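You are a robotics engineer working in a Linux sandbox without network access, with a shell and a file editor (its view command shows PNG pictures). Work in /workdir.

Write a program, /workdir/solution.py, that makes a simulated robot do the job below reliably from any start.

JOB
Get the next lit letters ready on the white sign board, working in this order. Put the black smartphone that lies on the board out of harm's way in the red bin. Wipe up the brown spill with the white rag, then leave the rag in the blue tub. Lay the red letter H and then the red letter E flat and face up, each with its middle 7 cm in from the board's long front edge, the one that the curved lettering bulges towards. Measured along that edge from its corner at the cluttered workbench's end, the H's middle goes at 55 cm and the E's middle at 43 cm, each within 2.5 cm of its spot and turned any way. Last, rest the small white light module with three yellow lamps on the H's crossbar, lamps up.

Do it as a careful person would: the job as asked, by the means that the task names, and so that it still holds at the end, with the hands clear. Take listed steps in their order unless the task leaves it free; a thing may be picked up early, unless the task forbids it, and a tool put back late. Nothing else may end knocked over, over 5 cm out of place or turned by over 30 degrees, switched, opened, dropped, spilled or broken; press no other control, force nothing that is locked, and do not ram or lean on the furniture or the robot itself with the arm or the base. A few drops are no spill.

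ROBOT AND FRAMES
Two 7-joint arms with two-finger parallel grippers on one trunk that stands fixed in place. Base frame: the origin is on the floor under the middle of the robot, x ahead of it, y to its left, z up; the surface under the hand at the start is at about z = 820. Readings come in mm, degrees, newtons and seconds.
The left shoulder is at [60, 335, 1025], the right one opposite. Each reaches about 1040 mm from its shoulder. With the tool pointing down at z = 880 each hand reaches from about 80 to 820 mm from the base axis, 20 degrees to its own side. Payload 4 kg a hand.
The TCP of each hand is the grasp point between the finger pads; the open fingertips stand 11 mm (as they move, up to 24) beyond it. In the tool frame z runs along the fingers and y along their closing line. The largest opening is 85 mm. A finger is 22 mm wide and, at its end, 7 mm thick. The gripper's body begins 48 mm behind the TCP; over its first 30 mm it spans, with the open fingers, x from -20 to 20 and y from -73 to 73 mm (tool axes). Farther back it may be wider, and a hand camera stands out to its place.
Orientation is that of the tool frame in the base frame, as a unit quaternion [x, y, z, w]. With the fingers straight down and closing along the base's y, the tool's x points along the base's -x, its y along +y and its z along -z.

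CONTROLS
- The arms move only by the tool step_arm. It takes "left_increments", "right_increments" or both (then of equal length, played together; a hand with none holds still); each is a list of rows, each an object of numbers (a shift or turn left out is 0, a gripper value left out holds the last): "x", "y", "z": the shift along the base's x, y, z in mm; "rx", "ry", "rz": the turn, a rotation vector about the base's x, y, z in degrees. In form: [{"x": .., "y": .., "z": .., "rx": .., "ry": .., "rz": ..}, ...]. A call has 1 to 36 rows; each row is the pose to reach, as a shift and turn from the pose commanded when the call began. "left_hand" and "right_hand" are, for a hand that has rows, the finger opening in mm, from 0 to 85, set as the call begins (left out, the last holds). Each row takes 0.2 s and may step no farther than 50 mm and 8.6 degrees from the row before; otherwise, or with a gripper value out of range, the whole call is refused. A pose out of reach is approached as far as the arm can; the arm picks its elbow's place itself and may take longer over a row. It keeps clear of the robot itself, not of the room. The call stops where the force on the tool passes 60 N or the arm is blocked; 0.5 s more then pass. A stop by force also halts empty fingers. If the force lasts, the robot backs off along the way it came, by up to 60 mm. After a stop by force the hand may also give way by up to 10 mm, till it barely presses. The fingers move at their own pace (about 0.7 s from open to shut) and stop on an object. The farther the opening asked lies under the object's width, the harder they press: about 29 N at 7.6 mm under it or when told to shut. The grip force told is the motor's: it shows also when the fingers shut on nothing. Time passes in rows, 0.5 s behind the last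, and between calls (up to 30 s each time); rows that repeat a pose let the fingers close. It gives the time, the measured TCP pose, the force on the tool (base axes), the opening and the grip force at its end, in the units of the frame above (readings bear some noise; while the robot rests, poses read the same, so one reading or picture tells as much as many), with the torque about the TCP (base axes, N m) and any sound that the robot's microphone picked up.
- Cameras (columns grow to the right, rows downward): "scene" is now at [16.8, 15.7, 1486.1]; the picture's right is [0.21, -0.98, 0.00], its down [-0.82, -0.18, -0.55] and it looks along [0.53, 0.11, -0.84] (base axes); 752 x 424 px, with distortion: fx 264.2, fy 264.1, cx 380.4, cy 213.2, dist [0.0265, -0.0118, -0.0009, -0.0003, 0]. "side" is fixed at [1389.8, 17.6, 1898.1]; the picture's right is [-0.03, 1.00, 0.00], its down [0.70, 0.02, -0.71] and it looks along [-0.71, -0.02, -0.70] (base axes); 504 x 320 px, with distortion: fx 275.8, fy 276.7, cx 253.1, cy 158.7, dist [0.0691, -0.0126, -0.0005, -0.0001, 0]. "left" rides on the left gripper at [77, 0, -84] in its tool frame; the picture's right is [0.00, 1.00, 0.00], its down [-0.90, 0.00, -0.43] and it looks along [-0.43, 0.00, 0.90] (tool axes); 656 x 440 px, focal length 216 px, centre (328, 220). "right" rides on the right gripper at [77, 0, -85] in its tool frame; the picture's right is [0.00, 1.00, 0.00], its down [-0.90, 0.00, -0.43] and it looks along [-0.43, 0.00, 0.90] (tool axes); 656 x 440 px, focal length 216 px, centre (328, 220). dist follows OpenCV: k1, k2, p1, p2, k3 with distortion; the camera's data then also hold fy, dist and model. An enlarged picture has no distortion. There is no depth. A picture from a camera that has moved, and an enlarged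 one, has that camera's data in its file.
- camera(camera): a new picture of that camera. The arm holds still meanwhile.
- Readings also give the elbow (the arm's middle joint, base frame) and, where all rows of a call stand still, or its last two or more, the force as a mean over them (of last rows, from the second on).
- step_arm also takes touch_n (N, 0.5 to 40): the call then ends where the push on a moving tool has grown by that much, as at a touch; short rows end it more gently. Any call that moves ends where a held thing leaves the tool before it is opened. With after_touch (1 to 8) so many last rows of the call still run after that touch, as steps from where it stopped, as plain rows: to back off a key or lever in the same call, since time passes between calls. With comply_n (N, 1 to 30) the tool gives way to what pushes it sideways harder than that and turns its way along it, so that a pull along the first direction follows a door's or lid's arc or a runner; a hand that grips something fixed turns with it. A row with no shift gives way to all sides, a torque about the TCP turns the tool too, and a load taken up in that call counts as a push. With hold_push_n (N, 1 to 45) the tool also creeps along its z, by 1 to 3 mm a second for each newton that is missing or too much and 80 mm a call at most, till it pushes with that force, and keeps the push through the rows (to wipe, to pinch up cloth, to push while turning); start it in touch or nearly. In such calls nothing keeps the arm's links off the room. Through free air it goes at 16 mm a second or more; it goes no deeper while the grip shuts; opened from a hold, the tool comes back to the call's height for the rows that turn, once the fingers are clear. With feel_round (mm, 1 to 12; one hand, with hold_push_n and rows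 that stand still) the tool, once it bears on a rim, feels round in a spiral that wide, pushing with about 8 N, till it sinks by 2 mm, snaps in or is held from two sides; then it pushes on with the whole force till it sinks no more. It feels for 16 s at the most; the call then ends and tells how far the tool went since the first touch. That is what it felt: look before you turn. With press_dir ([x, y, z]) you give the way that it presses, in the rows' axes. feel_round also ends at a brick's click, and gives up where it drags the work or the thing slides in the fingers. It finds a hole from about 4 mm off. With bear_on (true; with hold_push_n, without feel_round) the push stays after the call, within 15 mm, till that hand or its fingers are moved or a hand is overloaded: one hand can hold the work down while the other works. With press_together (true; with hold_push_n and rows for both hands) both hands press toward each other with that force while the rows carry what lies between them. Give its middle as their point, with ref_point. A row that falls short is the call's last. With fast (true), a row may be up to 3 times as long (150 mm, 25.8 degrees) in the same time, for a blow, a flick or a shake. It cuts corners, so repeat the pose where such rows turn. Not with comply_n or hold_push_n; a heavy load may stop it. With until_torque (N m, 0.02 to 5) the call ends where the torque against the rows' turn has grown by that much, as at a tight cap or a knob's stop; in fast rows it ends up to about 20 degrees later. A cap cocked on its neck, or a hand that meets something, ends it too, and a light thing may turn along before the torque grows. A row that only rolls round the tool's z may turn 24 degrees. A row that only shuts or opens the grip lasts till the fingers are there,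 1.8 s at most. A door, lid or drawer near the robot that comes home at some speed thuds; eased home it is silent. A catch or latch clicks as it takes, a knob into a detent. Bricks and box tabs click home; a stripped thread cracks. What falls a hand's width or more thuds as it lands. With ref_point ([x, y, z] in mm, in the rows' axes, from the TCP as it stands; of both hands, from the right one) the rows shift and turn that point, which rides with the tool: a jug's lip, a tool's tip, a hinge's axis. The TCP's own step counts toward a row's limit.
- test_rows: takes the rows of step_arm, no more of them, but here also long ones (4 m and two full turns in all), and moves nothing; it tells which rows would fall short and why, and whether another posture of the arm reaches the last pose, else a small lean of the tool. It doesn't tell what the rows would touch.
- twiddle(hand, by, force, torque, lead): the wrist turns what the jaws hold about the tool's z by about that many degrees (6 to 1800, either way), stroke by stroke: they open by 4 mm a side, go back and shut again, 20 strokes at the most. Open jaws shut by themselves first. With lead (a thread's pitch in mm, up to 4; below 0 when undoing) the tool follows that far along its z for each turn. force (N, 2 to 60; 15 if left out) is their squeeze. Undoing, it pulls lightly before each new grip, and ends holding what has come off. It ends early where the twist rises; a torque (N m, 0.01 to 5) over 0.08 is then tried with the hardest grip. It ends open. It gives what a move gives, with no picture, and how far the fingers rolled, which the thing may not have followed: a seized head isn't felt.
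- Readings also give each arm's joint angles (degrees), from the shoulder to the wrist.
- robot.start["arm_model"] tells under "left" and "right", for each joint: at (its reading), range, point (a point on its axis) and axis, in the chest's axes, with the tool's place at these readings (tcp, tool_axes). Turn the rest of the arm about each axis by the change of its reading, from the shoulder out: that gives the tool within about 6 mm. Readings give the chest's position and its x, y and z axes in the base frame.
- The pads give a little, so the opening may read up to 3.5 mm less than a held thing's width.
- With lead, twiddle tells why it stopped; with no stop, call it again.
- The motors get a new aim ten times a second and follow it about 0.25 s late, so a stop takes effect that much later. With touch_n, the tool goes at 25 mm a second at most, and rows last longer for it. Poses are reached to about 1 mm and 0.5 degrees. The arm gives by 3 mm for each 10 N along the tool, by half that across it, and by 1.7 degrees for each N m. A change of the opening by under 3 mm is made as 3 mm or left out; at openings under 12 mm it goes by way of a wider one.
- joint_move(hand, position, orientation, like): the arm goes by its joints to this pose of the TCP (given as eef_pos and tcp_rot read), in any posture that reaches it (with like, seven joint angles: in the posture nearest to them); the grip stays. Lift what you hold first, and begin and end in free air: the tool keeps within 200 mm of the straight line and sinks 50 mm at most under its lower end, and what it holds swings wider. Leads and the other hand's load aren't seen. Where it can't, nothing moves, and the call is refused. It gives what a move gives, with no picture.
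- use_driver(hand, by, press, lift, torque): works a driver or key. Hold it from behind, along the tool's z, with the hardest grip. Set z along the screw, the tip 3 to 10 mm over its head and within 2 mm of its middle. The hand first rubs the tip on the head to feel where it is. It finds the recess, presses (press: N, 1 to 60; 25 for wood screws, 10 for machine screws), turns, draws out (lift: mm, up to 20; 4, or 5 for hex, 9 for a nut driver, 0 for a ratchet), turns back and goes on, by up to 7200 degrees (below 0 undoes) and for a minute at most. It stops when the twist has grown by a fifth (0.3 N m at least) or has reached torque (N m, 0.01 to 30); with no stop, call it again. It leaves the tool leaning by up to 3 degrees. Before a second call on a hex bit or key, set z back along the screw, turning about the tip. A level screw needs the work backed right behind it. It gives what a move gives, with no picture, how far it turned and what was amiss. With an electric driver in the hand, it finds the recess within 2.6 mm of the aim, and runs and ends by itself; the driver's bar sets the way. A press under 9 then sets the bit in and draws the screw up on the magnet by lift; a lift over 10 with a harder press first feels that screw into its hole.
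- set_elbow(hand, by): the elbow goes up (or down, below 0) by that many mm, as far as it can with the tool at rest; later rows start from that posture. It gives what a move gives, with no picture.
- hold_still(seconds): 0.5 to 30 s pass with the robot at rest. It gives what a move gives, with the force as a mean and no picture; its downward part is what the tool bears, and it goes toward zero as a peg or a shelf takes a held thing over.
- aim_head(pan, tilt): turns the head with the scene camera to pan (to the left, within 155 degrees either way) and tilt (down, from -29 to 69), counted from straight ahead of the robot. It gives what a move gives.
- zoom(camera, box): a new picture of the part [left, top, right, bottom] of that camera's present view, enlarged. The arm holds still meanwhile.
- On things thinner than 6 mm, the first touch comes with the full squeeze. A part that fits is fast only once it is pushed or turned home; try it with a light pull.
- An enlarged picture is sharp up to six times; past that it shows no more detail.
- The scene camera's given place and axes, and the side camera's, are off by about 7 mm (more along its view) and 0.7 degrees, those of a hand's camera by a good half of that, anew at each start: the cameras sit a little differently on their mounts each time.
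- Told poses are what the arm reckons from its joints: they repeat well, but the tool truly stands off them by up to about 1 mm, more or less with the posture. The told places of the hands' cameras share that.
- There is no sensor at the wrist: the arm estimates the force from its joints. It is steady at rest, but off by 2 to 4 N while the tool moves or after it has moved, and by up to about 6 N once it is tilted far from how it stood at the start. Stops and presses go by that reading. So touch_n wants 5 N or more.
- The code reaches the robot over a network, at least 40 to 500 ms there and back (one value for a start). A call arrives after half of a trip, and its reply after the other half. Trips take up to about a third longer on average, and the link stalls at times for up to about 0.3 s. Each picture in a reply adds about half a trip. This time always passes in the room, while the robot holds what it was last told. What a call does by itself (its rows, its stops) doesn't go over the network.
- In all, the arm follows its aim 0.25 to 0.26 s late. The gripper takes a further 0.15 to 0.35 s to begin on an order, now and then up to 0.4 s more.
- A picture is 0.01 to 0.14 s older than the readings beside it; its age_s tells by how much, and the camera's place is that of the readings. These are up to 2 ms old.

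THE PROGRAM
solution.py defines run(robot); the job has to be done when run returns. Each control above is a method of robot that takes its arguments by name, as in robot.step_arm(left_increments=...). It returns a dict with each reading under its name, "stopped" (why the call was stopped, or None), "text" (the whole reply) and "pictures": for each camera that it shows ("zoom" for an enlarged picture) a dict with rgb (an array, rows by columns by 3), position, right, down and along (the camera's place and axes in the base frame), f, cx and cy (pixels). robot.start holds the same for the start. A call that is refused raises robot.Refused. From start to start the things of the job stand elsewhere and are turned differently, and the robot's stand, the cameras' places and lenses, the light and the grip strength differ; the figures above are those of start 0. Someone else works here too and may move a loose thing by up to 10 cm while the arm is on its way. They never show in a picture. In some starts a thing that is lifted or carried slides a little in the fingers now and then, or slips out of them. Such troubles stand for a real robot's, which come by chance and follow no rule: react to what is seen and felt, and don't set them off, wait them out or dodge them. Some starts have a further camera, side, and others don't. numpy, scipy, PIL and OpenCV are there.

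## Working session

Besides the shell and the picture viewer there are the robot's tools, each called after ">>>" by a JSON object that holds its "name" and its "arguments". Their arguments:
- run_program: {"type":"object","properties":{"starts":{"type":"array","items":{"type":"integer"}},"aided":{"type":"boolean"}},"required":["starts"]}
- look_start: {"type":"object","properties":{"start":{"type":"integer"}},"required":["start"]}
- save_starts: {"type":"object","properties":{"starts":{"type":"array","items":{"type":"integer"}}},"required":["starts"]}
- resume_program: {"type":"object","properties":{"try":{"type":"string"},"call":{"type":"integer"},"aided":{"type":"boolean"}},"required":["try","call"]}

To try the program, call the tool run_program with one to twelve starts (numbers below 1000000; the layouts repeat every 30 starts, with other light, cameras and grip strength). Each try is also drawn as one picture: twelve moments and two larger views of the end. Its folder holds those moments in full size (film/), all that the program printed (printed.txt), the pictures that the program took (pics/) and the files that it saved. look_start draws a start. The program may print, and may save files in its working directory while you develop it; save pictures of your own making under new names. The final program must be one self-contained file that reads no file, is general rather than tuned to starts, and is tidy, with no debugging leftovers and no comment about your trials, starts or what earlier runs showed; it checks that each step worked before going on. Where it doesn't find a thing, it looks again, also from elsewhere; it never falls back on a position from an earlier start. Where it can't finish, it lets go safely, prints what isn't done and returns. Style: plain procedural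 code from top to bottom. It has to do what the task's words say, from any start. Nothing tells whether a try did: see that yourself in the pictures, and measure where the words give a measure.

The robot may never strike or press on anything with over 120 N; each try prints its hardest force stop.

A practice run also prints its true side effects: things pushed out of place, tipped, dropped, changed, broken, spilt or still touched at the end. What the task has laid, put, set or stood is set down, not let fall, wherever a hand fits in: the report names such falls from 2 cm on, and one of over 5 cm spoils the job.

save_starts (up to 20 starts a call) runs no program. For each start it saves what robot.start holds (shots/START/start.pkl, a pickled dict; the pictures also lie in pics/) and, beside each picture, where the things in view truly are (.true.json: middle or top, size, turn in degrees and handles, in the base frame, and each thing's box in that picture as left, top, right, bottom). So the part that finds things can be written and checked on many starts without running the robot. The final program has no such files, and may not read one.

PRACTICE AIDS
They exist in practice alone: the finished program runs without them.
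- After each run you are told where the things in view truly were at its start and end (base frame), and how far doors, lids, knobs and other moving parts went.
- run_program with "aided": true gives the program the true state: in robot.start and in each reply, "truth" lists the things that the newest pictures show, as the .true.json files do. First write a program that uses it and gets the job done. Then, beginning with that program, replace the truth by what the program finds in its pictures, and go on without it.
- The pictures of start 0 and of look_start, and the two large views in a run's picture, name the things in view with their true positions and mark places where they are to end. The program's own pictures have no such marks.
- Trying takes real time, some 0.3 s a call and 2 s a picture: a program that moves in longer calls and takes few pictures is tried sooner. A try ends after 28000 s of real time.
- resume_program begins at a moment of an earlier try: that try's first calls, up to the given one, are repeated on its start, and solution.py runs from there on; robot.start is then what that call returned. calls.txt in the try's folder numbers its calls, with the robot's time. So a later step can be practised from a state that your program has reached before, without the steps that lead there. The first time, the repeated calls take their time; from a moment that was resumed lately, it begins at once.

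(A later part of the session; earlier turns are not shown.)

```bash
sed -n 420,900p /workdir/solution.py
```

```text
    return corner[:2] + turned((along, -inward), corner[2])


def spot_points():
    return np.array([board_point(*spot) for spot in SPOTS.values()])


def within_board(xy, margin=0.0):
    corner = world["board"]
    along, outward = np.moveaxis(turned(xy - corner[:2], -corner[2]), -1, 0)
    return (along > margin) & (along < BOARD_SIZE[0]) & (-outward > margin) & (-outward < BOARD_SIZE[1] - margin)


# ---------------------------------------------------------------- finding things

@cache
def looks_of(name):
    """Points round each of the parts that bear a thing's colour."""
    return [hull_points(name, block) for block in SHAPES[name].get("marks", SHAPES[name]["blocks"])]


def size_of(name):
    return np.abs(np.vstack(looks_of(name))[:, :2]).max()


def draw(outlines, low, step, shape):
    """A map of the board, beginning at the point low, with these convex outlines filled in."""
    image = np.zeros(shape, np.uint8)
    for outline in outlines:
        corners = cv2.convexHull(np.round((outline - low) / step * 16).astype(np.int32))
        cv2.fillConvexPoly(image, corners, 255, cv2.LINE_AA, 4)
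    return image.astype(np.float32) / 255


def shadows(parts, place, eye):
    """The outlines on the board's level that a thing's parts hide from the eye."""
    points = [placed(part, place) - eye for part in parts]
    return [eye[:2] + p[:, :2] * (BOARD_Z - eye[2]) / np.minimum(p[:, 2:], -20) for p in points]


def ring_round(image, width):
    """A band round a drawn shape, with a thin gap that allows for blur."""
    distance = cv2.distanceTransform((image < 0.5).astype(np.uint8), cv2.DIST_L2, 3)
    return ((distance > 0.3 * width) & (distance <= 1.3 * width)).astype(np.float32)


def with_other_letter(picture, name):
    """The picture with a map of where it should show the other letter, whose red tells nothing about this letter."""
    other = np.zeros(picture["valid"].shape, np.uint8)
    for letter in SPOTS.keys() & world["at"].keys() - {name} if name in SPOTS else ():
        for part in looks_of(letter):
            corners = project(picture, placed(part, world["at"][letter]))
            cv2.fillConvexPoly(other, cv2.convexHull(np.round(corners).astype(np.int32)), 1)
    return dict(picture, other=cv2.dilate(other, np.ones((5, 5))).astype(np.float32))


def rough_places(name, pictures, low, high):
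    """The few places in that region at which the thing's outline best fits its colour."""
    parts, size = looks_of(name), size_of(name)
    step = max(size / 15, 1.5)
    grid = grid_over(low, high, step)
    colour, other = [fused_view(pictures, layer, grid, parts[0][-1, 2] - BOARD_Z)[0]
                     for layer in (SHAPES[name]["colour"], "other")]
    colour *= 1 - other / 2
    half = int(1.6 * size / step)
    best, best_yaw = np.full(colour.shape, -1.0), np.zeros(colour.shape)
    for yaw in range(0, SHAPES[name]["turns"], 10):
        inside = draw([turned(part[:, :2], yaw) for part in parts], -half * step, step, (2 * half + 1,) * 2)
        ring = ring_round(inside, 2.5)
        score = cv2.filter2D(colour, -1, inside / inside.sum() - ring / ring.sum(), borderType=cv2.BORDER_CONSTANT)
        best_yaw[score > best] = yaw
        best = np.maximum(best, score)
    best[~within_board(grid, -10)] = -1
    places = []
    while len(places) < 3 and best.max() > 0.15:
        peak = np.unravel_index(best.argmax(), best.shape)
        places.append(np.array([*grid[peak], best_yaw[peak]]))
        best[np.linalg.norm(grid - grid[peak], axis=2) < size] = -1
    return places


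def views_of(name, pictures, place, least_seen):
    """Top views round a thing from the three pictures that show it best."""
    parts, size = looks_of(name), size_of(name)
    views = []
    for picture in pictures:
        eye = camera_of(picture)[0]
        outlines = shadows(parts, place, eye)
        low, high = np.vstack(outlines).min(0) - 0.7 * size, np.vstack(outlines).max(0) + 0.7 * size
        step = (high - low).max() / 200
        layers = (SHAPES[name]["colour"], "solid", "valid", "other")
        colour, solid, valid, other = top_view(picture, layers, grid_over(low, high, step))
        inside = draw(outlines, low, step, valid.shape)
        seen = (inside * valid).sum() / inside.sum()
        if seen > least_seen:
            colour, solid, valid = [layer * (1 - other) for layer in (colour, solid, valid)]
            bare = valid - np.maximum(solid, colour)
            views.append(dict(weight=seen ** 4 / np.linalg.norm(eye - [*place[:2], BOARD_Z]) ** 2, eye=eye, low=low,
                              step=step, colour=colour, valid=valid,
                              gain=cv2.GaussianBlur(colour - bare, (0, 0), 1.5) / inside.sum()))
    return sorted(views, key=lambda view: -view["weight"])[:3]


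def outline_in(view, name, place):
    return draw(shadows(looks_of(name), place, view["eye"]), view["low"], view["step"], view["valid"].shape)


def merit_at(name, views, place):
    """How much more of its colour there is within a thing's outline at that place than round it."""
    merits = []
    for view in views:
        inside = outline_in(view, name, place)
        areas = (inside, ring_round(inside, size_of(name) / 7 / view["step"]))
        shares = [(area * view["colour"]).sum() / max((area * view["valid"]).sum(), 1) for area in areas]
        merits.append(shares[0] - shares[1])
    return np.average(merits, weights=[view["weight"] for view in views]) if views else 0.0


def fit_place(name, views, guess, spins=(0,)):
    """Shift and turn a thing, from the guess on, till its outline covers its colour in the views."""
    size = size_of(name)
    moves = np.vstack([np.eye(3), -np.eye(3)]) * (1, 1, 60 / size * (SHAPES[name]["turns"] > 10))
    moves = moves[moves.any(1)]
    ends = []
    for spin in spins:
        place, stride = guess + (0, 0, spin), size / 12
        while stride > 0.15:
            trials = [place, *(place + stride * moves)]
            covers = [sum(view["weight"] * (outline_in(view, name, at) * view["gain"]).sum() for view in views)
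                      for at in trials]
            place = trials[np.argmax(covers)]
            stride /= 1 if np.argmax(covers) else 2
        ends.append((max(covers), place))
    return max(ends, key=lambda end: end[0])[1]


def find(name, pictures, near=None, within=150.0):
    """The place of a thing in these pictures (anywhere on the board, or near a point), or None."""
    low, high = np.array([50, -300]), np.array([1150, 1150])
    if near is not None:
        low, high = np.maximum(near[:2] - within, low), np.minimum(near[:2] + within, high)
    spins = range(0, SHAPES[name]["turns"], SHAPES[name].get("spin", 180))
    best, most = None, SHAPES[name]["least"]
    for place in rough_places(name, pictures, low, high):
        for _ in range(2):
            views = views_of(name, pictures, place, 0.5)
            place = fit_place(name, views, place, spins)
        merit = merit_at(name, views, place)
        if merit > most:
            best, most = place, merit
    return best


def header_ahead(picture, place):
    """Whether the phone's top end, which has the coloured header on its screen, lies ahead along its x axis."""
    band = grid_over((54, -25), (68, 25), 2.0)
    ends = [top_view(picture, ("red", "valid"), turned(band, place[2] + turn) + place[:2], 9) for turn in (0, 180)]
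    ahead, behind = [red.sum() / valid.sum() if valid.mean() > 0.3 else 0.3 for red, valid in ends]
    return ahead >= behind


def find_spill(pictures):
    """Points all over the largest brown patch on the board, or None."""
    grid = grid_over((100, -300), (1000, 1000), 2.0)
    brown = (fused_view(pictures, "brown", grid)[0] > 0.5) & within_board(grid, 10)
    brown = cv2.morphologyEx(brown.astype(np.uint8), cv2.MORPH_OPEN, np.ones((3, 3)))
    _, labels, stats, _ = cv2.connectedComponentsWithStats(brown)
    if len(stats) < 2 or stats[1:, cv2.CC_STAT_AREA].max() < 50:
        return None
    return grid[labels == 1 + np.argmax(stats[1:, cv2.CC_STAT_AREA])]


def find_clutter(pictures):
    """Points over whatever else lies on the board: there no picture shows its plain white."""
    grid = grid_over((100, -300), (1150, 1150), 4.0)
    plain, known = np.zeros(grid.shape[:2], bool), np.zeros(grid.shape[:2], bool)
    for picture in pictures:
        bare = (np.abs(cv2.GaussianBlur(picture["warmth"], (0, 0), 1.5)) < 0.06) & (picture["solid"] < 0.5)
        bare, red, valid = top_view(dict(picture, bare=bare.astype(np.float32)), ("bare", "red", "valid"), grid)
        eye = camera_of(picture)[0]
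        near = (valid > 0.99) & (red < 0.2) & (np.linalg.norm(grid - eye[:2], axis=2) < 1.6 * (eye[2] - BOARD_Z))
        plain, known = plain | near & (bare > 0.5), known | near
    covered = cv2.morphologyEx((known & ~plain).astype(np.uint8), cv2.MORPH_OPEN, np.ones((3, 3)))
    points = grid[(covered > 0) & within_board(grid, 10)]
    things = np.vstack([world["spill"]] + [top_points(name, at)[:, :2] for name, at in world["at"].items()])
    points = points[room_from(points, things) > 15]
    return np.c_[points, np.full(len(points), BOARD_Z + 15)]


# ---------------------------------------------------------------- moving the arm

def check_hold():
    """Notice that the thing in the hand is gone; it then lies about under the hand."""
    if world["held"] and world["now"]["left_opening"] < world["held"][1].width - 5.5:
        (name, grip), world["held"] = world["held"], None
        world["at"][name] = tool_pose()[[0, 1, 3]] - (0, 0, grip.yaw)
        world["slipped"].add(name)
        world["fallen"] = name if name in SPOTS else None
        raise RuntimeError(f"the {name} is no longer in the fingers")


def send(robot, poses, **options):
    """Play tool poses as rows, in as few calls as the limits allow; gives whether a touch ended them."""
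    while poses:
        base, rows = tool_pose(), []
        for pose in poses[:36]:
            turn = (attitude(pose) * attitude(base).inv()).as_rotvec(degrees=True)
            if np.linalg.norm(turn) > 165:
                break
            rows.append(dict(zip(("x", "y", "z", "rx", "ry", "rz"), map(float, [*(pose[:3] - base[:3]), *turn]))))
        now = world["now"] = robot.step_arm(left_increments=rows, **options)
        stopped = now["stopped"] or ""
        if "left the tool" in stopped and not world["held"] and now["left_opening"] > 20:
            # Open fingers hold nothing: they have only come off what they touched, so the move goes on from there.
            poses = poses[np.argmin([np.linalg.norm(pose[:3] - now["left_eef_pos"]) for pose in poses[:len(rows)]]):]
            continue
        if "left the tool" in stopped:
            world["now"] = robot.hold_still(seconds=1)
        check_hold()
        if "as much as was asked" in stopped:
            return True
        if stopped or "out of reach" in now["text"]:
            world["cramped"] = True
            raise RuntimeError(f"the arm fell short ({stopped or 'out of reach'})")
        poses = poses[len(rows):]
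    return False


def way_between(start, end, step):
    """Poses on the way round the shoulder, close enough for rows; the wrist takes the turn that does not wind it up."""
    ends = np.array([[apart(pose, SHOULDER), bearing(pose), pose[2], wrap(pose[3] - bearing(pose)), *pose[4:]]
                     for pose in (start, end)])
    change = ends[1] - ends[0]
    length = np.linalg.norm([change[0], np.radians(change[1]) * ends[:, 0].max(), change[2]])
    count = int(max(length / step, np.linalg.norm([change[1] + change[3], *change[4:]]) / 7.5)) + 1
    while True:
        poses = [leaning(np.array([*(SHOULDER[:2] + radius * unit(angle)), z, angle + twist, pitch, roll]))[0]
                 for radius, angle, z, twist, pitch, roll in np.linspace(*ends, count + 1)[1:]]
        turns = [(attitude(a) * attitude(b).inv()).magnitude() for a, b in zip([start] + poses, poses)]
        if np.degrees(max(turns)) < 8 or count > 100:
            return poses
        count += 1 + count // 4


def travel(robot, *goals, step=35.0, **options):
    """Go through these poses; gives whether a touch ended the move."""
    poses = [tool_pose()]
    for goal in goals:
        poses += way_between(poses[-1], leaning(goal)[0], step)
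    return send(robot, poses[1:], **options)


def detours(start, end, middle):
    """Poses over the board, beside the middle of a way and turned from it, through which the way can be bent."""
    aside = unit(heading(end - start) + 90)
    bends = [side * bend for bend in (40, 80, 120, 160) for side in (1, -1)]
    vias = [middle + (*(bend * aside), 0, spin, 0, 0) for spin in (0, 50, -50) for bend in bends]
    return [via for via in vias if leaning(via)[1] == 0 and within_board(via[:2], 50) and twist_cost(via) < 3]


def way_across(here, goal, boxes):
    """The lowest level way between two poses that is clear for the boxes; a load goes round what is tall, if it can."""
    points, lowest = obstacles(*(world["held"] or ())[:1]), max(here[2], goal[2])
    for height in np.arange(lowest, max(lowest, 1060) + 1, 8):
        start, end = [leaning(raised(pose, height - pose[2]))[0] for pose in (here, goal)]
        direct = way_between(start, end, 20)
        if all(gap(pose, boxes, points) > CLEARANCE for pose in direct):
            break
        for via in detours(start, end, direct[len(direct) // 2]) if world["held"] and height < BOARD_Z + 75 else []:
            bent = way_between(start, via, 20) + way_between(via, end, 20)
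            if all(gap(pose, boxes, points) > CLEARANCE for pose in bent):
                return start, via, end
    return start, end


def go(robot, goal, **options):
    """Go to a pose: up as far as the hand and its load need to pass everything, across, and down."""
    here, goal, boxes = tool_pose(), leaning(goal)[0], present_boxes()
    if "left_hand" in options:
        boxes = np.vstack([boxes, hand_boxes(options["left_hand"])])
    if world["held"]:
        boxes[0, 0, 2] = -130
    start, *vias, end = way_across(here, goal, boxes)
    up = [raised(here, 4), start] if start[2] > here[2] + 4 else []
    down = [end, goal] if end[2] > goal[2] + 4 else [goal]
    travel(robot, *up, *vias, *down, **options)


def set_fingers(robot, opening):
    world["now"] = robot.step_arm(left_increments=[{}], left_hand=float(opening))


def feel_down(robot, *goals):
    """Go down slowly through these poses, and a little farther, till the hand or its load touches something."""
    if not travel(robot, *goals, raised(goals[-1], -15), step=4.5, touch_n=7):
        raise RuntimeError("the hand touched nothing on its way down")


def raise_elbow(robot, pose):
    """Take the arm by its joints to a pose high above the board, in the posture with the elbow up."""
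    pose = np.array(pose, float)
    elbow_up = np.array([-bearing(pose), 10, 0, 85, 0, 85, bearing(pose) - pose[3]])
    world["cramped"] = False
    world["now"] = robot.joint_move(hand="left", position=pose[:3].tolist(),
                                    orientation=attitude(pose).as_quat().tolist(), like=elbow_up.tolist())


def get_ready(robot):
    """Put the right hand aside and bring the left one to the first view."""
    shift = np.array(RIGHT_HAND_ASIDE, float) - world["now"]["right_eef_pos"]
    shares = np.linspace(0, 1, int(np.linalg.norm(shift) / 45) + 2)[1:]
    world["now"] = robot.step_arm(right_increments=[dict(zip("xyz", map(float, shift * share))) for share in shares])
    raise_elbow(robot, SURVEY[0])
    return apart(tool_pose(), SURVEY[0]) < 20


# ---------------------------------------------------------------- looking

def take_picture(robot):
    picture = robot.camera(camera="left")["pictures"]["left"]
    return prepare(picture, unhidden(picture, tool_pose(), present_boxes()[:-2]))


def view_of(xy, height, turn=0.0):
    """A pose from which the camera, that high above the board, sees the point in the free part of its picture."""
    for pitch in sorted(range(-20, 45, 5), key=abs):
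        pose = np.array([xy[0], xy[1], BOARD_Z, bearing(xy) + turn, pitch, 0.0])
        pose[:3] -= attitude(pose).apply([77 + height / 9 if world["held"] else 55, 0, height / unit(pitch)[0] - 84])
        if leaning(pose)[1] == 0:
            return pose
    return np.array([*(xy[:2] - 30 * unit(bearing(xy) + turn)), BOARD_Z + height - 84, bearing(xy) + turn, 0, 0])


def survey(robot):
    """Pictures of the whole board, each time from somewhat other places."""
    offset = (-1) ** world["surveys"] * min(world["surveys"], 2) * np.array([12, 20, 8, 15, 0, 0.0])
    world["surveys"] += 1
    pictures = []
    for view in SURVEY:
        go(robot, view + offset, **open_hand())
        pictures.append(take_picture(robot))
    return pictures


def overlap(name, place):
    """The points at which a letter that has fallen to that place lies over the other letter or the phone."""
    others = np.vstack([top_points(other, world["at"][other]) for other in SLABS if other != name])
    points = top_points(name, place)[:, :2]
    return points[room_from(points, others) < 3]


def level_of(name, place):
    """How high above the board a thing lies there: it may rest on another one, or bridge a letter's gap."""
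    if name == world["fallen"] and len(overlap(name, place)):
        support = cv2.convexHull(overlap(name, place).astype(np.float32))
        return height_of("H") if cv2.pointPolygonTest(support, place[:2].tolist(), True) > -15 else 0
    if name == "rag" and name in world["slipped"]:
        return height_of("H") * any(distance_to(other, place[None]) < 42 for other in (*SPOTS, "module"))
    letters = [top_points(letter, world["at"][letter]) for letter in SPOTS if letter in world["at"]]
    if name not in ("phone", "module") or not letters:
        return 0
    half_length, half_width = SHAPES[name]["blocks"][0][2:4]
    along = place[:2] + np.outer((0, -0.8, 0.8), half_length * unit(place[2]))
    middle, *ends = room_from(along, np.vstack(letters))
    return height_of("H") if middle < 0.7 * half_width or max(ends) < 6 else 0


def lowered(picture, level):
    """The picture as if the board lay that much higher."""
    return dict(picture, position=picture["position"] - np.array([0, 0, level]))


def note(name, pictures, within=150.0):
    """Find a thing near its last known place, or anywhere if it has none, and note where; gives whether it is seen."""
    pictures = [with_other_letter(picture, name) for picture in pictures]
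    look, place = name, find(name, pictures, world["at"].get(name), within)
    if place is None and name == world["fallen"]:
        place = find(name, [lowered(picture, height_of(name)) for picture in pictures], world["at"][name], within)
    if place is None and name == "module" and name in world["slipped"]:
        look, place = "module's back", find("module's back", pictures, world["at"][name], min(within, 120))
    if place is None:
        return False
    nearest = min(pictures, key=lambda picture: apart(picture["position"], place))
    if name == "phone" and not header_ahead(nearest, place):
        place[2] += 180
    if level_of(name, place):
        place = fit_place(look, views_of(look, [lowered(nearest, level_of(name, place))], place, 0.5), place)
    world["at"][name], world["shows"][name] = place, look
    return True


def has_moved(name, picture):
    """Whether this picture, which may show only a part of a thing, tells that it is not where it was last seen."""
    look, known, leeway = world["shows"][name], world["at"][name], SHAPES[name]["leeway"]
    views = views_of(look, [lowered(with_other_letter(picture, name), level_of(name, known))], known, 0.08)
    place = fit_place(look, views, known)
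    before, after = merit_at(look, views, known), merit_at(look, views, place)
    shifted = apart(place, known) > leeway and after > before + 0.08
    if not views or not (shifted or after < 0.7 * SHAPES[look]["least"]):
        return False
    # If full views have twice found the thing at this same place again, it is the partial view that errs.
    world["doubted"].append((name, known))
    return sum(other == name and apart(at, known) < leeway for other, at in world["doubted"]) < 3


def look_for(robot, name):
    """Look for a thing where it was last, then from higher up and other sides, then all over.

    Gives a picture that shows it, or None.
    """
    for rise, turn in ((0, 0), (80, 60), (80, -60), (0, 0)):
        go(robot, view_of(world["at"][name], 190 + 1.5 * height_of(name) + rise, turn), **open_hand())
        picture = take_picture(robot)
        if note(name, [picture], 150 + rise):
            return picture
        if turn < 0 and not note(name, survey(robot), 900):
            break
    return None


def locate(robot, name):
    """Look for a thing without which the step cannot go on; gives the picture."""
    picture = look_for(robot, name)
    if picture is None:
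        raise RuntimeError(f"the {name} is nowhere to be seen")
    return picture


def open_hand():
    """The option that opens an empty hand, which clears the camera's view."""
    return {} if world["held"] else dict(left_hand=85.0)


def look_round(robot):
    """Find the board, the things of the job, the spill and the clutter; gives whether all are found."""
    pictures = survey(robot)
    calibrated = calibrate(pictures)
    world["board"] = find_board(pictures)
    if not calibrated or world["board"] is None:
        return False
    for name in THINGS:
        note(name, pictures)
    world["spill"] = find_spill(pictures)
    if world["spill"] is None or len(world["at"]) < len(THINGS):
        return False
    world["clutter"] = find_clutter(pictures)
    return True


# ---------------------------------------------------------------- planning

def twist_cost(pose):
    """The wrist likes to keep the camera on the far side of the hand."""
    twist = abs(wrap(pose[3] - bearing(pose)))
    return twist / 100 + max(twist - 100, 0) / 8 if twist < 150 else np.inf


def best_grip(name, places, pitch_wanted=0.0):
    """The surest grip that the arm can reach, with room for the hand, at each of these places; or None.

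    A letter that rests on something may lie aslant, so it is better taken by one bar than across its width.
    """
    level, low = level_of(name, places[0]), SHAPES[name]["hover"][-1]
    points = obstacles(name, *(SLABS if level else ()))
    pitches = range(-10, 46, 5) if name == "bin" else range(-30, 21, 2)
    best, least = None, np.inf
    for grip in GRIPS[name]:
        for flip in (0, 180):
            for pitch in sorted(pitches, key=lambda pitch: abs(pitch - pitch_wanted)):
                option = grip._replace(z=grip.z - level * (name == "phone"), yaw=grip.yaw + flip, pitch=pitch)
                poses = [grip_pose(place, option, level) for place in places]
                cost = grip.drawback + 0.4 * abs(pitch - pitch_wanted) + twist_cost(poses[0])
                cost += 3 * world["missed"].count((name, grip.x, grip.y, grip.width))
                cost += 8 * (name in SPOTS and level > 0 and grip.width > 20)
                if cost >= least or any(leaning(raised(pose, rise))[1] for pose in poses for rise in (-6, 12)):
                    continue
                room = min(min(gap(pose, hand_boxes(grip.opening), points),
                               gap(raised(pose, low), hand_boxes(85), points)) for pose in poses)
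                cost += 2 * max(7 - room, 0)
                if room > 1.5 and cost < least:
                    best, least = option, cost
```

```bash
sed -n 900,1446p /workdir/solution.py
```

```text
                    best, least = option, cost
    return best


def best_resting_place(xy, yaws, level):
    """The place at that point, with one of these yaws, at which the held thing is best set down."""
    name, grip = world["held"]
    boxes = np.vstack([load_box(name, grip), hand_boxes(grip.opening)])
    points = obstacles(name, *(SPOTS if level else ()))
    options = []
    for yaw in yaws:
        place = np.array([xy[0], xy[1], yaw])
        pose, lean = leaning(grip_pose(place, grip, level), -tip(grip.width))
        options.append((lean + twist_cost(pose) + 2 * max(CLEARANCE + 3 - gap(pose, boxes, points), 0), yaw))
    return np.array([xy[0], xy[1], min(options)[1]])


def way_into_bin(place, grip):
    """Poses from above a bin at that place down to its floor, with room for the phone and the camera; or None."""
    walls = top_points("bin", place)
    walls = walls[walls[:, 2] > BOARD_Z + 20]
    boxes = np.vstack([load_box("phone", grip), hand_boxes(grip.width)[-2:]])
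    boxes[0, 0, 2] = -130
    options = []
    for turn in (0, 180):
        for shift in range(-32, 33, 8):
            inside = np.array([*(place[:2] + shift * unit(place[2])), place[2] + turn - grip.yaw])
            way, leans = zip(*[leaning(grip_pose(inside, grip, level - grip.z), 55) for level in (155, 120, 85, 45, 4)])
            if max(leans) <= 17 and leans[-1] <= 10:
                room = min(gap(pose, boxes, walls) for pose in way[1:])
                cost = leans[0] / 2 + leans[-1] + twist_cost(way[-1]) + max(20 - room, 0) / 2
                options.append((cost if room > 8 else np.inf, len(options), way))
    cost, _, way = min(options, default=(np.inf, 0, None))
    return way if cost < np.inf else None


def bin_in_reach(place, spare):
    """Whether the phone could be laid into a bin at that place, even if it stood so much farther off."""
    return way_into_bin(place + (*(spare * unit(bearing(place))), 0), GRIPS["phone"][0]) is not None


def nearer_bin_place():
    """A place to which the bin can be moved over free board, and where the hand can reach down into it."""
    home = world["at"]["bin"]
    others = np.vstack([obstacles("bin")[:, :2], world["spill"]])
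    footprint = top_points("bin", home)[:, :2]
    least = min(room_from(others, footprint).min() - 1, CLEARANCE + 7)
    for distance in range(30, 300, 15):
        for angle in sorted(range(-75, 76, 15), key=abs):
            shift = -distance * unit(bearing(home) + angle)
            place = home + (*shift, 0)
            swept = np.vstack([footprint[::3] + share * shift for share in np.linspace(0, 1, 2 + distance // 100)])
            if room_from(others, swept).min() > least and bin_in_reach(place, 20):
                return place
    raise RuntimeError("there is no room for the bin within reach")


def rest_beside_phone():
    """A roomy place for the E onto which the phone can be moved lengthwise, by a short and low way; or None."""
    phone, bin_now = world["at"]["phone"], world["at"]["bin"]
    bin_way = np.linspace(world.get("bin home", bin_now)[:2], bin_now[:2], 4)
    bins = np.vstack([top_points("bin", np.array([*xy, bin_now[2]])) for xy in bin_way])
    others = obstacles("phone", "E")
    tall = others[others[:, 2] > BOARD_Z + height_of("E")]
    points = easy_points([(bins, 125), (others, 95), (phone[None], 150), (world["spill"], 80), (spot_points(), 130)])
    best, least = None, np.inf
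    for xy in points[np.linalg.norm(points - phone[:2], axis=1) < 400]:
        rest = np.array([*xy, phone[2] + wrap(heading(xy - phone[:2]) - phone[2], 180)])
        swept = np.vstack([top_points("phone", place)[::3] for place in np.linspace(phone, rest, 6)[1:]])
        cost = apart(rest, phone) + abs(rest[2] - phone[2]) + 400 * (room_from(tall, swept).min() < CLEARANCE + 3)
        cost += 100 * (room_from(world["spill"], swept).min() < 10)
        cost += 60 * (room_from(world["spill"], top_points("E", rest)).min() < ELBOW_ROOM + 5)
        if cost < least:
            best, least = rest, cost
    return best


def roomiest_pose(stops, z, points):
    """An upright pose amid these stops, turned so that the hand keeps clear of the points at all of them."""
    middle, boxes = np.mean(stops, axis=0), hand_boxes(50)[2:]
    options = []
    for yaw in bearing(middle) + np.arange(-120, 121, 15):
        room = min(gap(np.array([*xy, z, yaw, 0, 0]), boxes, points) for xy in stops)
        options.append((twist_cost([*middle, z, yaw]) + max(25 - room, 0), yaw))
    return leaning(np.array([*middle, z, min(options)[1], 0, 0]), -tip(0))[0]


def wiping_poses(points, crosswise):
    """Poses that lead the rag over these points lane by lane, bent away from whatever stands near."""
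    lines = [np.linspace(low - 18, high + 18, int((high - low + 36) / 18) + 2)
             for low, high in zip(points.min(0), points.max(0))]
    lanes = np.stack(np.meshgrid(*lines), -1)
    lanes = lanes.swapaxes(0, 1).copy() if crosswise else lanes
    lanes[1::2] = lanes[1::2, ::-1]
    stops, others = lanes.reshape(-1, 2), obstacles("rag")
    stops = stops[room_from(stops, points) < 26]
    middle = roomiest_pose(stops, BOARD_Z + 29, others)
    boxes = np.vstack([hand_boxes(7), [[(-28, -28, -100), (28, 28, 30)]]])
    poses = []
    for stop in stops:
        trials = [np.array([*xy, *middle[2:]]) for xy in np.linspace(stop, world["spill"].mean(0), 15)]
        poses.append(max(trials, key=lambda pose: min(gap(pose, boxes, others), 8)))
    return poses


def easy_points(keep_off):
    """Points of the board in easy reach that lie beyond the given distance from each given set of points."""
    points = grid_over((100, -100), (700, 900), 15.0).reshape(-1, 2)
    radius = np.linalg.norm(points - SHOULDER[:2], axis=1)
    roomy = np.all([room_from(points, others) > distance for others, distance in keep_off], axis=0)
    return points[roomy & within_board(points, 70) & (radius > 230) & (radius < 630)]


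def free_spot(name):
    """The nearest point at which a letter or the module is out of the way of the others, the spill and the spots."""
    size = np.abs(top_points(name, np.zeros(3))[:, :2]).max()
    points = easy_points([(obstacles(name), size + 35), (world["spill"], size + 100), (spot_points(), size + 90)])
    if not len(points):
        raise RuntimeError(f"there is no free place for the {name}")
    return min(points, key=lambda xy: apart(xy, world["at"][name]))


def rolling_place():
    """The nearest place for the module at which the hand can tilt far to both sides over it."""
    others = obstacles("module")
    points = easy_points([(others, 70), (spot_points(), 110), (top_points("bin", world["at"]["bin"]), 280)])
    for xy in sorted(points, key=partial(apart, world["at"]["module"])):
        for turn in (0, 180):
            place = np.array([*xy, bearing(xy) + turn])
            poses = [grip_pose(place, grip) for grip in ROLLING_GRIPS]
            if all(leaning(pose)[1] == 0 and gap(pose, hand_boxes(60), others) > CLEARANCE for pose in poses):
                return place
    raise RuntimeError("there is no room to turn the module over")


# ---------------------------------------------------------------- picking up and setting down

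def come_over(robot, name, pitch_wanted):
    """Come down over a thing, looking at it on the way, till it stays where it was last seen; gives the grip."""
    high, low = SHAPES[name]["hover"]
    for _ in range(8):
        if best_grip(name, [world["at"][name]], pitch_wanted) is None:
            locate(robot, name)
        place = world["at"][name]
        grip = best_grip(name, [place], pitch_wanted)
        if grip is None:
            break
        go(robot, raised(grip_pose(place, grip), high), left_hand=85.0)
        picture = take_picture(robot)
        for letter in SPOTS if name in ("phone", "module") else ():
            note(letter, [picture])
        if not note(name, [picture]):
            locate(robot, name)
        elif apart(world["at"][name], place) < 2 * SHAPES[name]["leeway"]:
            grip = best_grip(name, [world["at"][name]], pitch_wanted) or grip
            go(robot, raised(grip_pose(world["at"][name], grip), low + level_of(name, place)))
            if not has_moved(name, take_picture(robot)):
                return grip
    raise RuntimeError(f"the hand finds no way to the {name}")


def lower_fingers(robot, name, grip):
    """Bring the open fingers down on both sides of a thing, so far that their tips will just clear what it lies on."""
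    level = level_of(name, world["at"][name])
    pose = grip_pose(world["at"][name], grip, level)
    travel(robot, raised(pose, SHAPES[name]["hover"][1] - 1), left_hand=float(grip.opening))
    if level and name != "phone":
        travel(robot, raised(pose, 0.5), step=4.5, touch_n=7)
        return
    lengthening = (tip(grip.width) - tip(grip.opening)) * unit(grip.pitch)[0]
    feel_down(robot, raised(pose, -lengthening))
    felt = tool_pose()[2] + lengthening - pose[2]
    if name == "rag":
        return
    if felt > level + 4:
        raise RuntimeError(f"a finger came down on the {name} or on something beside it")
    travel(robot, raised(pose, felt + 0.4))


def pick_up(robot, name, pitch_wanted=0.0):
    """Take a thing between the fingertips. A grip that misses is less liked the next time.

    The rag is pinched up with a light push, unless something lies under it that the fingers must not catch.
    """
    grip = come_over(robot, name, pitch_wanted)
    world["missed"].append((name, grip.x, grip.y, grip.width))
    lower_fingers(robot, name, grip)
    if name == "rag" and not level_of(name, world["at"][name]):
        send(robot, [tool_pose()] * 10, left_hand=0.0, hold_push_n=5)
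    elif name != "rag" and has_moved(name, take_picture(robot)):
        raise RuntimeError(f"the {name} has been moved")
    else:
        set_fingers(robot, 0)
    if not -5.5 < world["now"]["left_opening"] - grip.width < (11 if name == "rag" else 3.5):
        raise RuntimeError(f"the fingers missed the {name}")
    world["held"] = (name, grip)
    world["missed"].pop()


def release(robot, opening):
    world["held"] = None
    set_fingers(robot, opening)


def set_down(robot, place, level=0.0):
    """Carry the held thing to that place, lower it till it rests there and let it go."""
    name, grip = world["held"]
    pose = leaning(grip_pose(place, grip, level), -tip(grip.width))[0]
    go(robot, raised(pose, 60 if name == "rag" else CLEARANCE + 2 - grip.z))
    feel_down(robot, raised(pose, -level))
    release(robot, grip.opening if name == "rag" else min(grip.opening, grip.width + 14))
    world["at"][name] = place
    travel(robot, raised(tool_pose(), 40), step=8)


def let_go(robot):
    """Free the hand and lift it clear: what it holds goes back to where it was taken from."""
    for _ in range(3):
        try:
            if world["held"]:
                travel(robot, raised(tool_pose(), 30), step=10)
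                set_down(robot, world["at"][world["held"][0]])
            set_fingers(robot, min(world["now"]["left_opening"] + 20, 85))
            travel(robot, raised(tool_pose(), max(BOARD_Z + 230 - tool_pose()[2], 0)), step=15)
            return
        except (RuntimeError, robot.Refused) as trouble:
            print(f"Trouble while letting go: {trouble}.")


def move_aside(robot, name):
    """Lay a letter or the module where it is out of the way."""
    pick_up(robot, name)
    set_down(robot, best_resting_place(free_spot(name), range(0, 360, 15), 0))
    locate(robot, name)


def make_room(robot, points, names):
    """Move those of the named things aside that lie close to these points of the board."""
    for name in names:
        if distance_to(name, points) < ELBOW_ROOM + 100:
            look_for(robot, name)
        if distance_to(name, points) < ELBOW_ROOM:
            move_aside(robot, name)


def clear_fallen_letter(robot):
    """Look for a letter that has slipped out of the fingers, and take it off the other letter or the phone."""
    name = world["fallen"]
    if name:
        locate(robot, name)
        if len(overlap(name, world["at"][name])):
            move_aside(robot, name)
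        world["fallen"] = None


# ---------------------------------------------------------------- the phone

def carry_bin(robot, goal):
    """Pinch a side wall of the bin and carry it to that place, just clear of the strips stuck on the board."""
    grip = best_grip("bin", [world["at"]["bin"], goal])
    if grip is None:
        raise RuntimeError("the hand finds no way to the bin")
    start, end = grip_pose(world["at"]["bin"], grip), grip_pose(goal, grip)
    go(robot, raised(start, 50), left_hand=float(grip.opening))
    if has_moved("bin", take_picture(robot)):
        raise RuntimeError("the bin has been moved")
    if travel(robot, start, step=4.5, touch_n=7):
        raise RuntimeError("a finger came down on the rim of the bin")
    set_fingers(robot, 0)
    if not 1 < world["now"]["left_opening"] < 9:
        raise RuntimeError("the fingers missed the wall of the bin")
    world.setdefault("bin home", world["at"]["bin"])
    travel(robot, raised(start, 12), raised(start, 15), raised(end, 15), step=12)
    travel(robot, raised(end, -2), step=3, touch_n=7)
    set_fingers(robot, grip.opening)
    world["at"]["bin"] = goal
    travel(robot, raised(tool_pose(), 50), step=10)
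    locate(robot, "bin")


def phone_in_bin(robot):
    """Look into the bin: whether a good part of its floor is covered."""
    picture = locate(robot, "bin")
    place = world["at"]["bin"]
    floor = turned(grid_over((-100, -60), (100, 60), 3.0), place[2]) + place[:2]
    red, valid = top_view(picture, ("red", "valid"), floor, 12)
    return (valid - red).mean() > 0.1


def release_in_bin(robot):
    """Let the phone go and narrow the hand above it: fully open, its knuckles would wedge between the bin's walls."""
    barely_open = world["now"]["left_opening"] + 3.2
    release(robot, barely_open)
    travel(robot, raised(tool_pose(), 13), step=3)
    for _ in range(3):
        set_fingers(robot, 66)
        if world["now"]["left_opening"] < 69:
            return
        set_fingers(robot, barely_open + 1)
        travel(robot, raised(tool_pose(), 3))
    raise RuntimeError("the phone does not leave the fingers")


def bring_bin(robot):
    """Bring the bin nearer if the hand cannot reach down into it."""
    locate(robot, "bin")
    if not bin_in_reach(world["at"]["bin"], 10):
        carry_bin(robot, nearer_bin_place())
    return bin_in_reach(world["at"]["bin"], 10)


def bring_rest(robot):
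    """Lay the E beside the phone, where there is room for that, as a rest on which the phone can be gripped anew."""
    locate(robot, "phone")
    rest = rest_beside_phone()
    if rest is not None:
        pick_up(robot, "E")
        set_down(robot, best_resting_place(rest, rest[2] + np.array([0, 180]), 0))
        locate(robot, "E")
        world["rest ready"] = True
    return True


def take_phone(robot):
    """On the bare board only the very fingertips get hold of the phone, so it is laid on the E and taken from there."""
    pick_up(robot, "phone")
    for _ in range(2):
        if world.get("rest ready") and not level_of("phone", world["at"]["phone"]):
            rest, level = world["at"]["E"], height_of("E")
            set_down(robot, best_resting_place(rest, rest[2] + np.array([0, 180]), level), level)
            pick_up(robot, "phone")


def stow_phone(robot):
    """Lay the phone on the floor of the bin."""
    if phone_in_bin(robot):
        return True
    if not (bin_in_reach(world["at"]["bin"], 7) or bring_bin(robot)):
        return False
    take_phone(robot)
    way = way_into_bin(world["at"]["bin"], world["held"][1])
    if way is None:
        raise RuntimeError("the bin is out of reach")
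    go(robot, way[0])
    if has_moved("bin", take_picture(robot)):
        raise RuntimeError("the bin has been moved")
    travel(robot, *way[1:3], step=20)
    feel_down(robot, *way[3:])
    way_out = [pose for pose in way[::-1] if pose[2] > tool_pose()[2] + 20] + [raised(way[0], 12)]
    if tool_pose()[2] > way[-1][2] + 18:
        travel(robot, *way_out, step=8)
        raise RuntimeError("the phone caught on the bin")
    release_in_bin(robot)
    world["at"]["phone"] = way[-1][[0, 1, 3]]
    travel(robot, *way_out, step=8)
    return phone_in_bin(robot)


def return_bin(robot):
    """Put the bin back where it stood, if it was brought nearer."""
    if "bin home" in world:
        locate(robot, "bin")
        carry_bin(robot, world["bin home"])
        place, home = world["at"]["bin"], world["bin home"]
        world["at"]["phone"] = place
        if apart(place, home) < 25 and abs(wrap(place[2] - home[2])) < 15:
            del world["bin home"]
    return "bin home" not in world


# ---------------------------------------------------------------- the spill

def wipe(robot, points, crosswise):
    """One pass of the held rag over these points of the board."""
    poses = wiping_poses(points, crosswise)
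    go(robot, raised(poses[0], 60))
    feel_down(robot, poses[0])
    travel(robot, *[raised(pose, tool_pose()[2] - pose[2]) for pose in poses], step=25, hold_push_n=5)
    travel(robot, raised(tool_pose(), 75), step=15)


def stains(robot, grid):
    """Look at the board round the spill: a map of its brownish tint, with 0 where things hide it."""
    go(robot, view_of(world["spill"].mean(0), 330))
    picture = take_picture(robot)
    tint, brown = top_view(picture, ("tint", "brown"), grid)
    outlines = [outline for name, place in world["at"].items() if name != "rag"
                for outline in shadows(looks_of(name), place, camera_of(picture)[0])]
    hidden = cv2.dilate(draw(outlines, grid[0, 0], apart(grid[0, 0], grid[0, 1]), tint.shape), np.ones((11, 11)))
    return np.maximum(tint, 0.12 * brown) * (1 - hidden)


def wipe_spill(robot):
    """Wipe over the spill, and then over what pictures still show of it, till the board is clean."""
    if not world["held"]:
        make_room(robot, world["spill"], ("module", "H", "E"))
        pick_up(robot, "rag")
    grid = grid_over(world["spill"].mean(0) - 120, world["spill"].mean(0) + 120, 2.0)
    if "stain" not in world:
        clean = np.maximum(stains(robot, grid), 0) * (room_from(grid, world["spill"]) > 12)
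        world.update({"clean board": cv2.dilate(clean.astype(np.float32), np.ones((3, 3))), "stain": world["spill"]})
    for count in range(4):
        before = len(world["stain"])
        wipe(robot, world["stain"], count % 2)
        tint = cv2.blur(stains(robot, grid), (3, 3)) - world["clean board"]
        limit = max(0.02, 5 * np.median(np.abs(tint - np.median(tint))))
        world["stain"] = grid[cv2.morphologyEx((tint > limit).astype(np.uint8), cv2.MORPH_OPEN, np.ones((2, 2))) > 0]
        if len(world["stain"]) < 10 or (0.8 * before < len(world["stain"]) < 100 and tint.max() < 0.06):
            return True
    return False


def rag_in_tub(robot):
    """Look into the tub: whether something white lies in it."""
    picture = locate(robot, "tub")
    middle = world["at"]["tub"][:2]
    floor = grid_over(middle - 48, middle + 48, 3.0)
    light = top_view(picture, ("light",), floor, 15)[0][np.linalg.norm(floor - middle, axis=2) < 48]
    return (light > 0.4).mean() > 0.15


def stow_rag(robot):
    """Lower the rag into the tub and let it go there."""
    if not world["held"]:
        if rag_in_tub(robot):
            return True
        pick_up(robot, "rag")
    locate(robot, "tub")
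    pose = roomiest_pose([world["at"]["tub"][:2]], BOARD_Z + 48, obstacles("rag", "tub"))
    go(robot, raised(pose, 85))
    travel(robot, pose, step=4.5, touch_n=7)
    release(robot, 50)
    world["at"]["rag"] = world["at"]["tub"]
    travel(robot, raised(pose, 70), step=10)
    return rag_in_tub(robot)


# ---------------------------------------------------------------- the letters and the module

def off_spot(name):
    """How far a letter was from its spot when it was last seen."""
    return apart(world["at"][name], board_point(*SPOTS[name]))


def lay_letter(robot, name, tolerance=10.0):
    """Lay a letter on its spot, unless it is seen to be there."""
    spot = board_point(*SPOTS[name])
    locate(robot, name)
    if off_spot(name) > tolerance:
        strays = [other for other in SPOTS if other != name and off_spot(other) > 20]
        make_room(robot, spot[None], strays + ["module"] * (not level_of("module", world["at"]["module"])))
        pick_up(robot, name, leaning(np.array([*spot, BOARD_Z + 18, bearing(spot), 0, 0]))[0][4])
        set_down(robot, best_resting_place(spot, range(0, 360, 10), 0))
        locate(robot, name)
    return off_spot(name) <= tolerance


def turn_module_over(robot):
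    """Take the module, which has fallen on its face, to a roomy place and roll it over its edge, lamps up."""
    place = rolling_place()
    pick_up(robot, "module")
    set_down(robot, best_resting_place(place, place[2] + np.array([0, 180]), 0))
    world["at"]["module"] = place
    for _ in range(2):
        go(robot, raised(grip_pose(place, ROLLING_GRIPS[0]), 25))
        lower_fingers(robot, "module", ROLLING_GRIPS[0])
        set_fingers(robot, 0)
        world["held"] = ("module", ROLLING_GRIPS[1])
        set_down(robot, place)


def module_on_crossbar(robot):
    """Look at the module: whether it lies in the middle of the H, with its lamps showing."""
    picture = locate(robot, "module")
    lamps_up = world["shows"]["module"] == "module"
    return lamps_up and note("H", [picture]) and apart(world["at"]["module"], world["at"]["H"]) < 7


def rest_module(robot):
    """Set the module lengthwise on the H's crossbar, and see that both letters are still on their spots."""
    if not all(lay_letter(robot, name, 18) for name in SPOTS):
        return False
    if not module_on_crossbar(robot):
        if best_grip("module", [world["at"]["module"]]) is None:
            move_aside(robot, min(SPOTS, key=lambda name: distance_to(name, world["at"]["module"][None])))
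            return False
        if world["shows"]["module"] != "module":
            turn_module_over(robot)
            return False
        pick_up(robot, "module")
        letter, level = world["at"]["H"], height_of("H")
        place = best_resting_place(letter, letter[2] + np.array([90, 270]), level)
        go(robot, raised(grip_pose(place, world["held"][1], level), CLEARANCE + 2))
        if has_moved("H", take_picture(robot)):
            raise RuntimeError("the H has been moved")
        set_down(robot, place, level)
    locate(robot, "E")
    return module_on_crossbar(robot) and max(map(off_spot, SPOTS)) <= 18


# ---------------------------------------------------------------- the job

STEPS = [("get the arms ready", get_ready), ("find the things", look_round),
         ("bring the bin within reach", bring_bin), ("lay a rest for the phone", bring_rest),
         ("put the phone in the bin", stow_phone), ("put the bin back", return_bin),
         ("wipe up the spill", wipe_spill), ("leave the rag in the tub", stow_rag),
         ("lay the H", partial(lay_letter, name="H")), ("lay the E", partial(lay_letter, name="E")),
         ("rest the module on the H", rest_module)]


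def attempt(robot, step):
    """Try a step till it is seen to be done, a few times at the most."""
    for _ in range(10):
        try:
            if world["cramped"] and not world["held"] and tool_pose()[2] > BOARD_Z + 200:
                raise_elbow(robot, SURVEY[3])
            clear_fallen_letter(robot)
            if step(robot):
                return True
        except (RuntimeError, ValueError, robot.Refused) as trouble:
            print(f"Trouble: {trouble}.")
            let_go(robot)
    return False


def run(robot):
    world.clear()
    world.update(
        now=robot.start,            # the latest readings
        mount=np.zeros(6),          # shift and turn by which the hand camera is off its told place
        at={},                      # the place of each thing
        shows={},                   # the shape as which each thing was last seen
        clutter=np.zeros((0, 3)),   # points over whatever else lies on the board
        held=None,                  # the thing in the hand and its grip
        cramped=False,              # whether the arm has fallen short in its present posture
        slipped=set(),              # things that have slipped out of the fingers
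        fallen=None,                # a letter that has just slipped and may lie on something
        missed=[],                  # grips that did not get hold of their thing
        doubted=[],                 # things that seemed to have moved, with their places
        surveys=0)
    to_do = list(STEPS)
    while to_do and attempt(robot, to_do[0][1]):
        to_do.pop(0)
    let_go(robot)
    world["fallen"] = None
    attempt(robot, return_bin)
    print("Not done: " + "; ".join(words for words, _ in to_do) + "." if to_do else "The job is done.")
```

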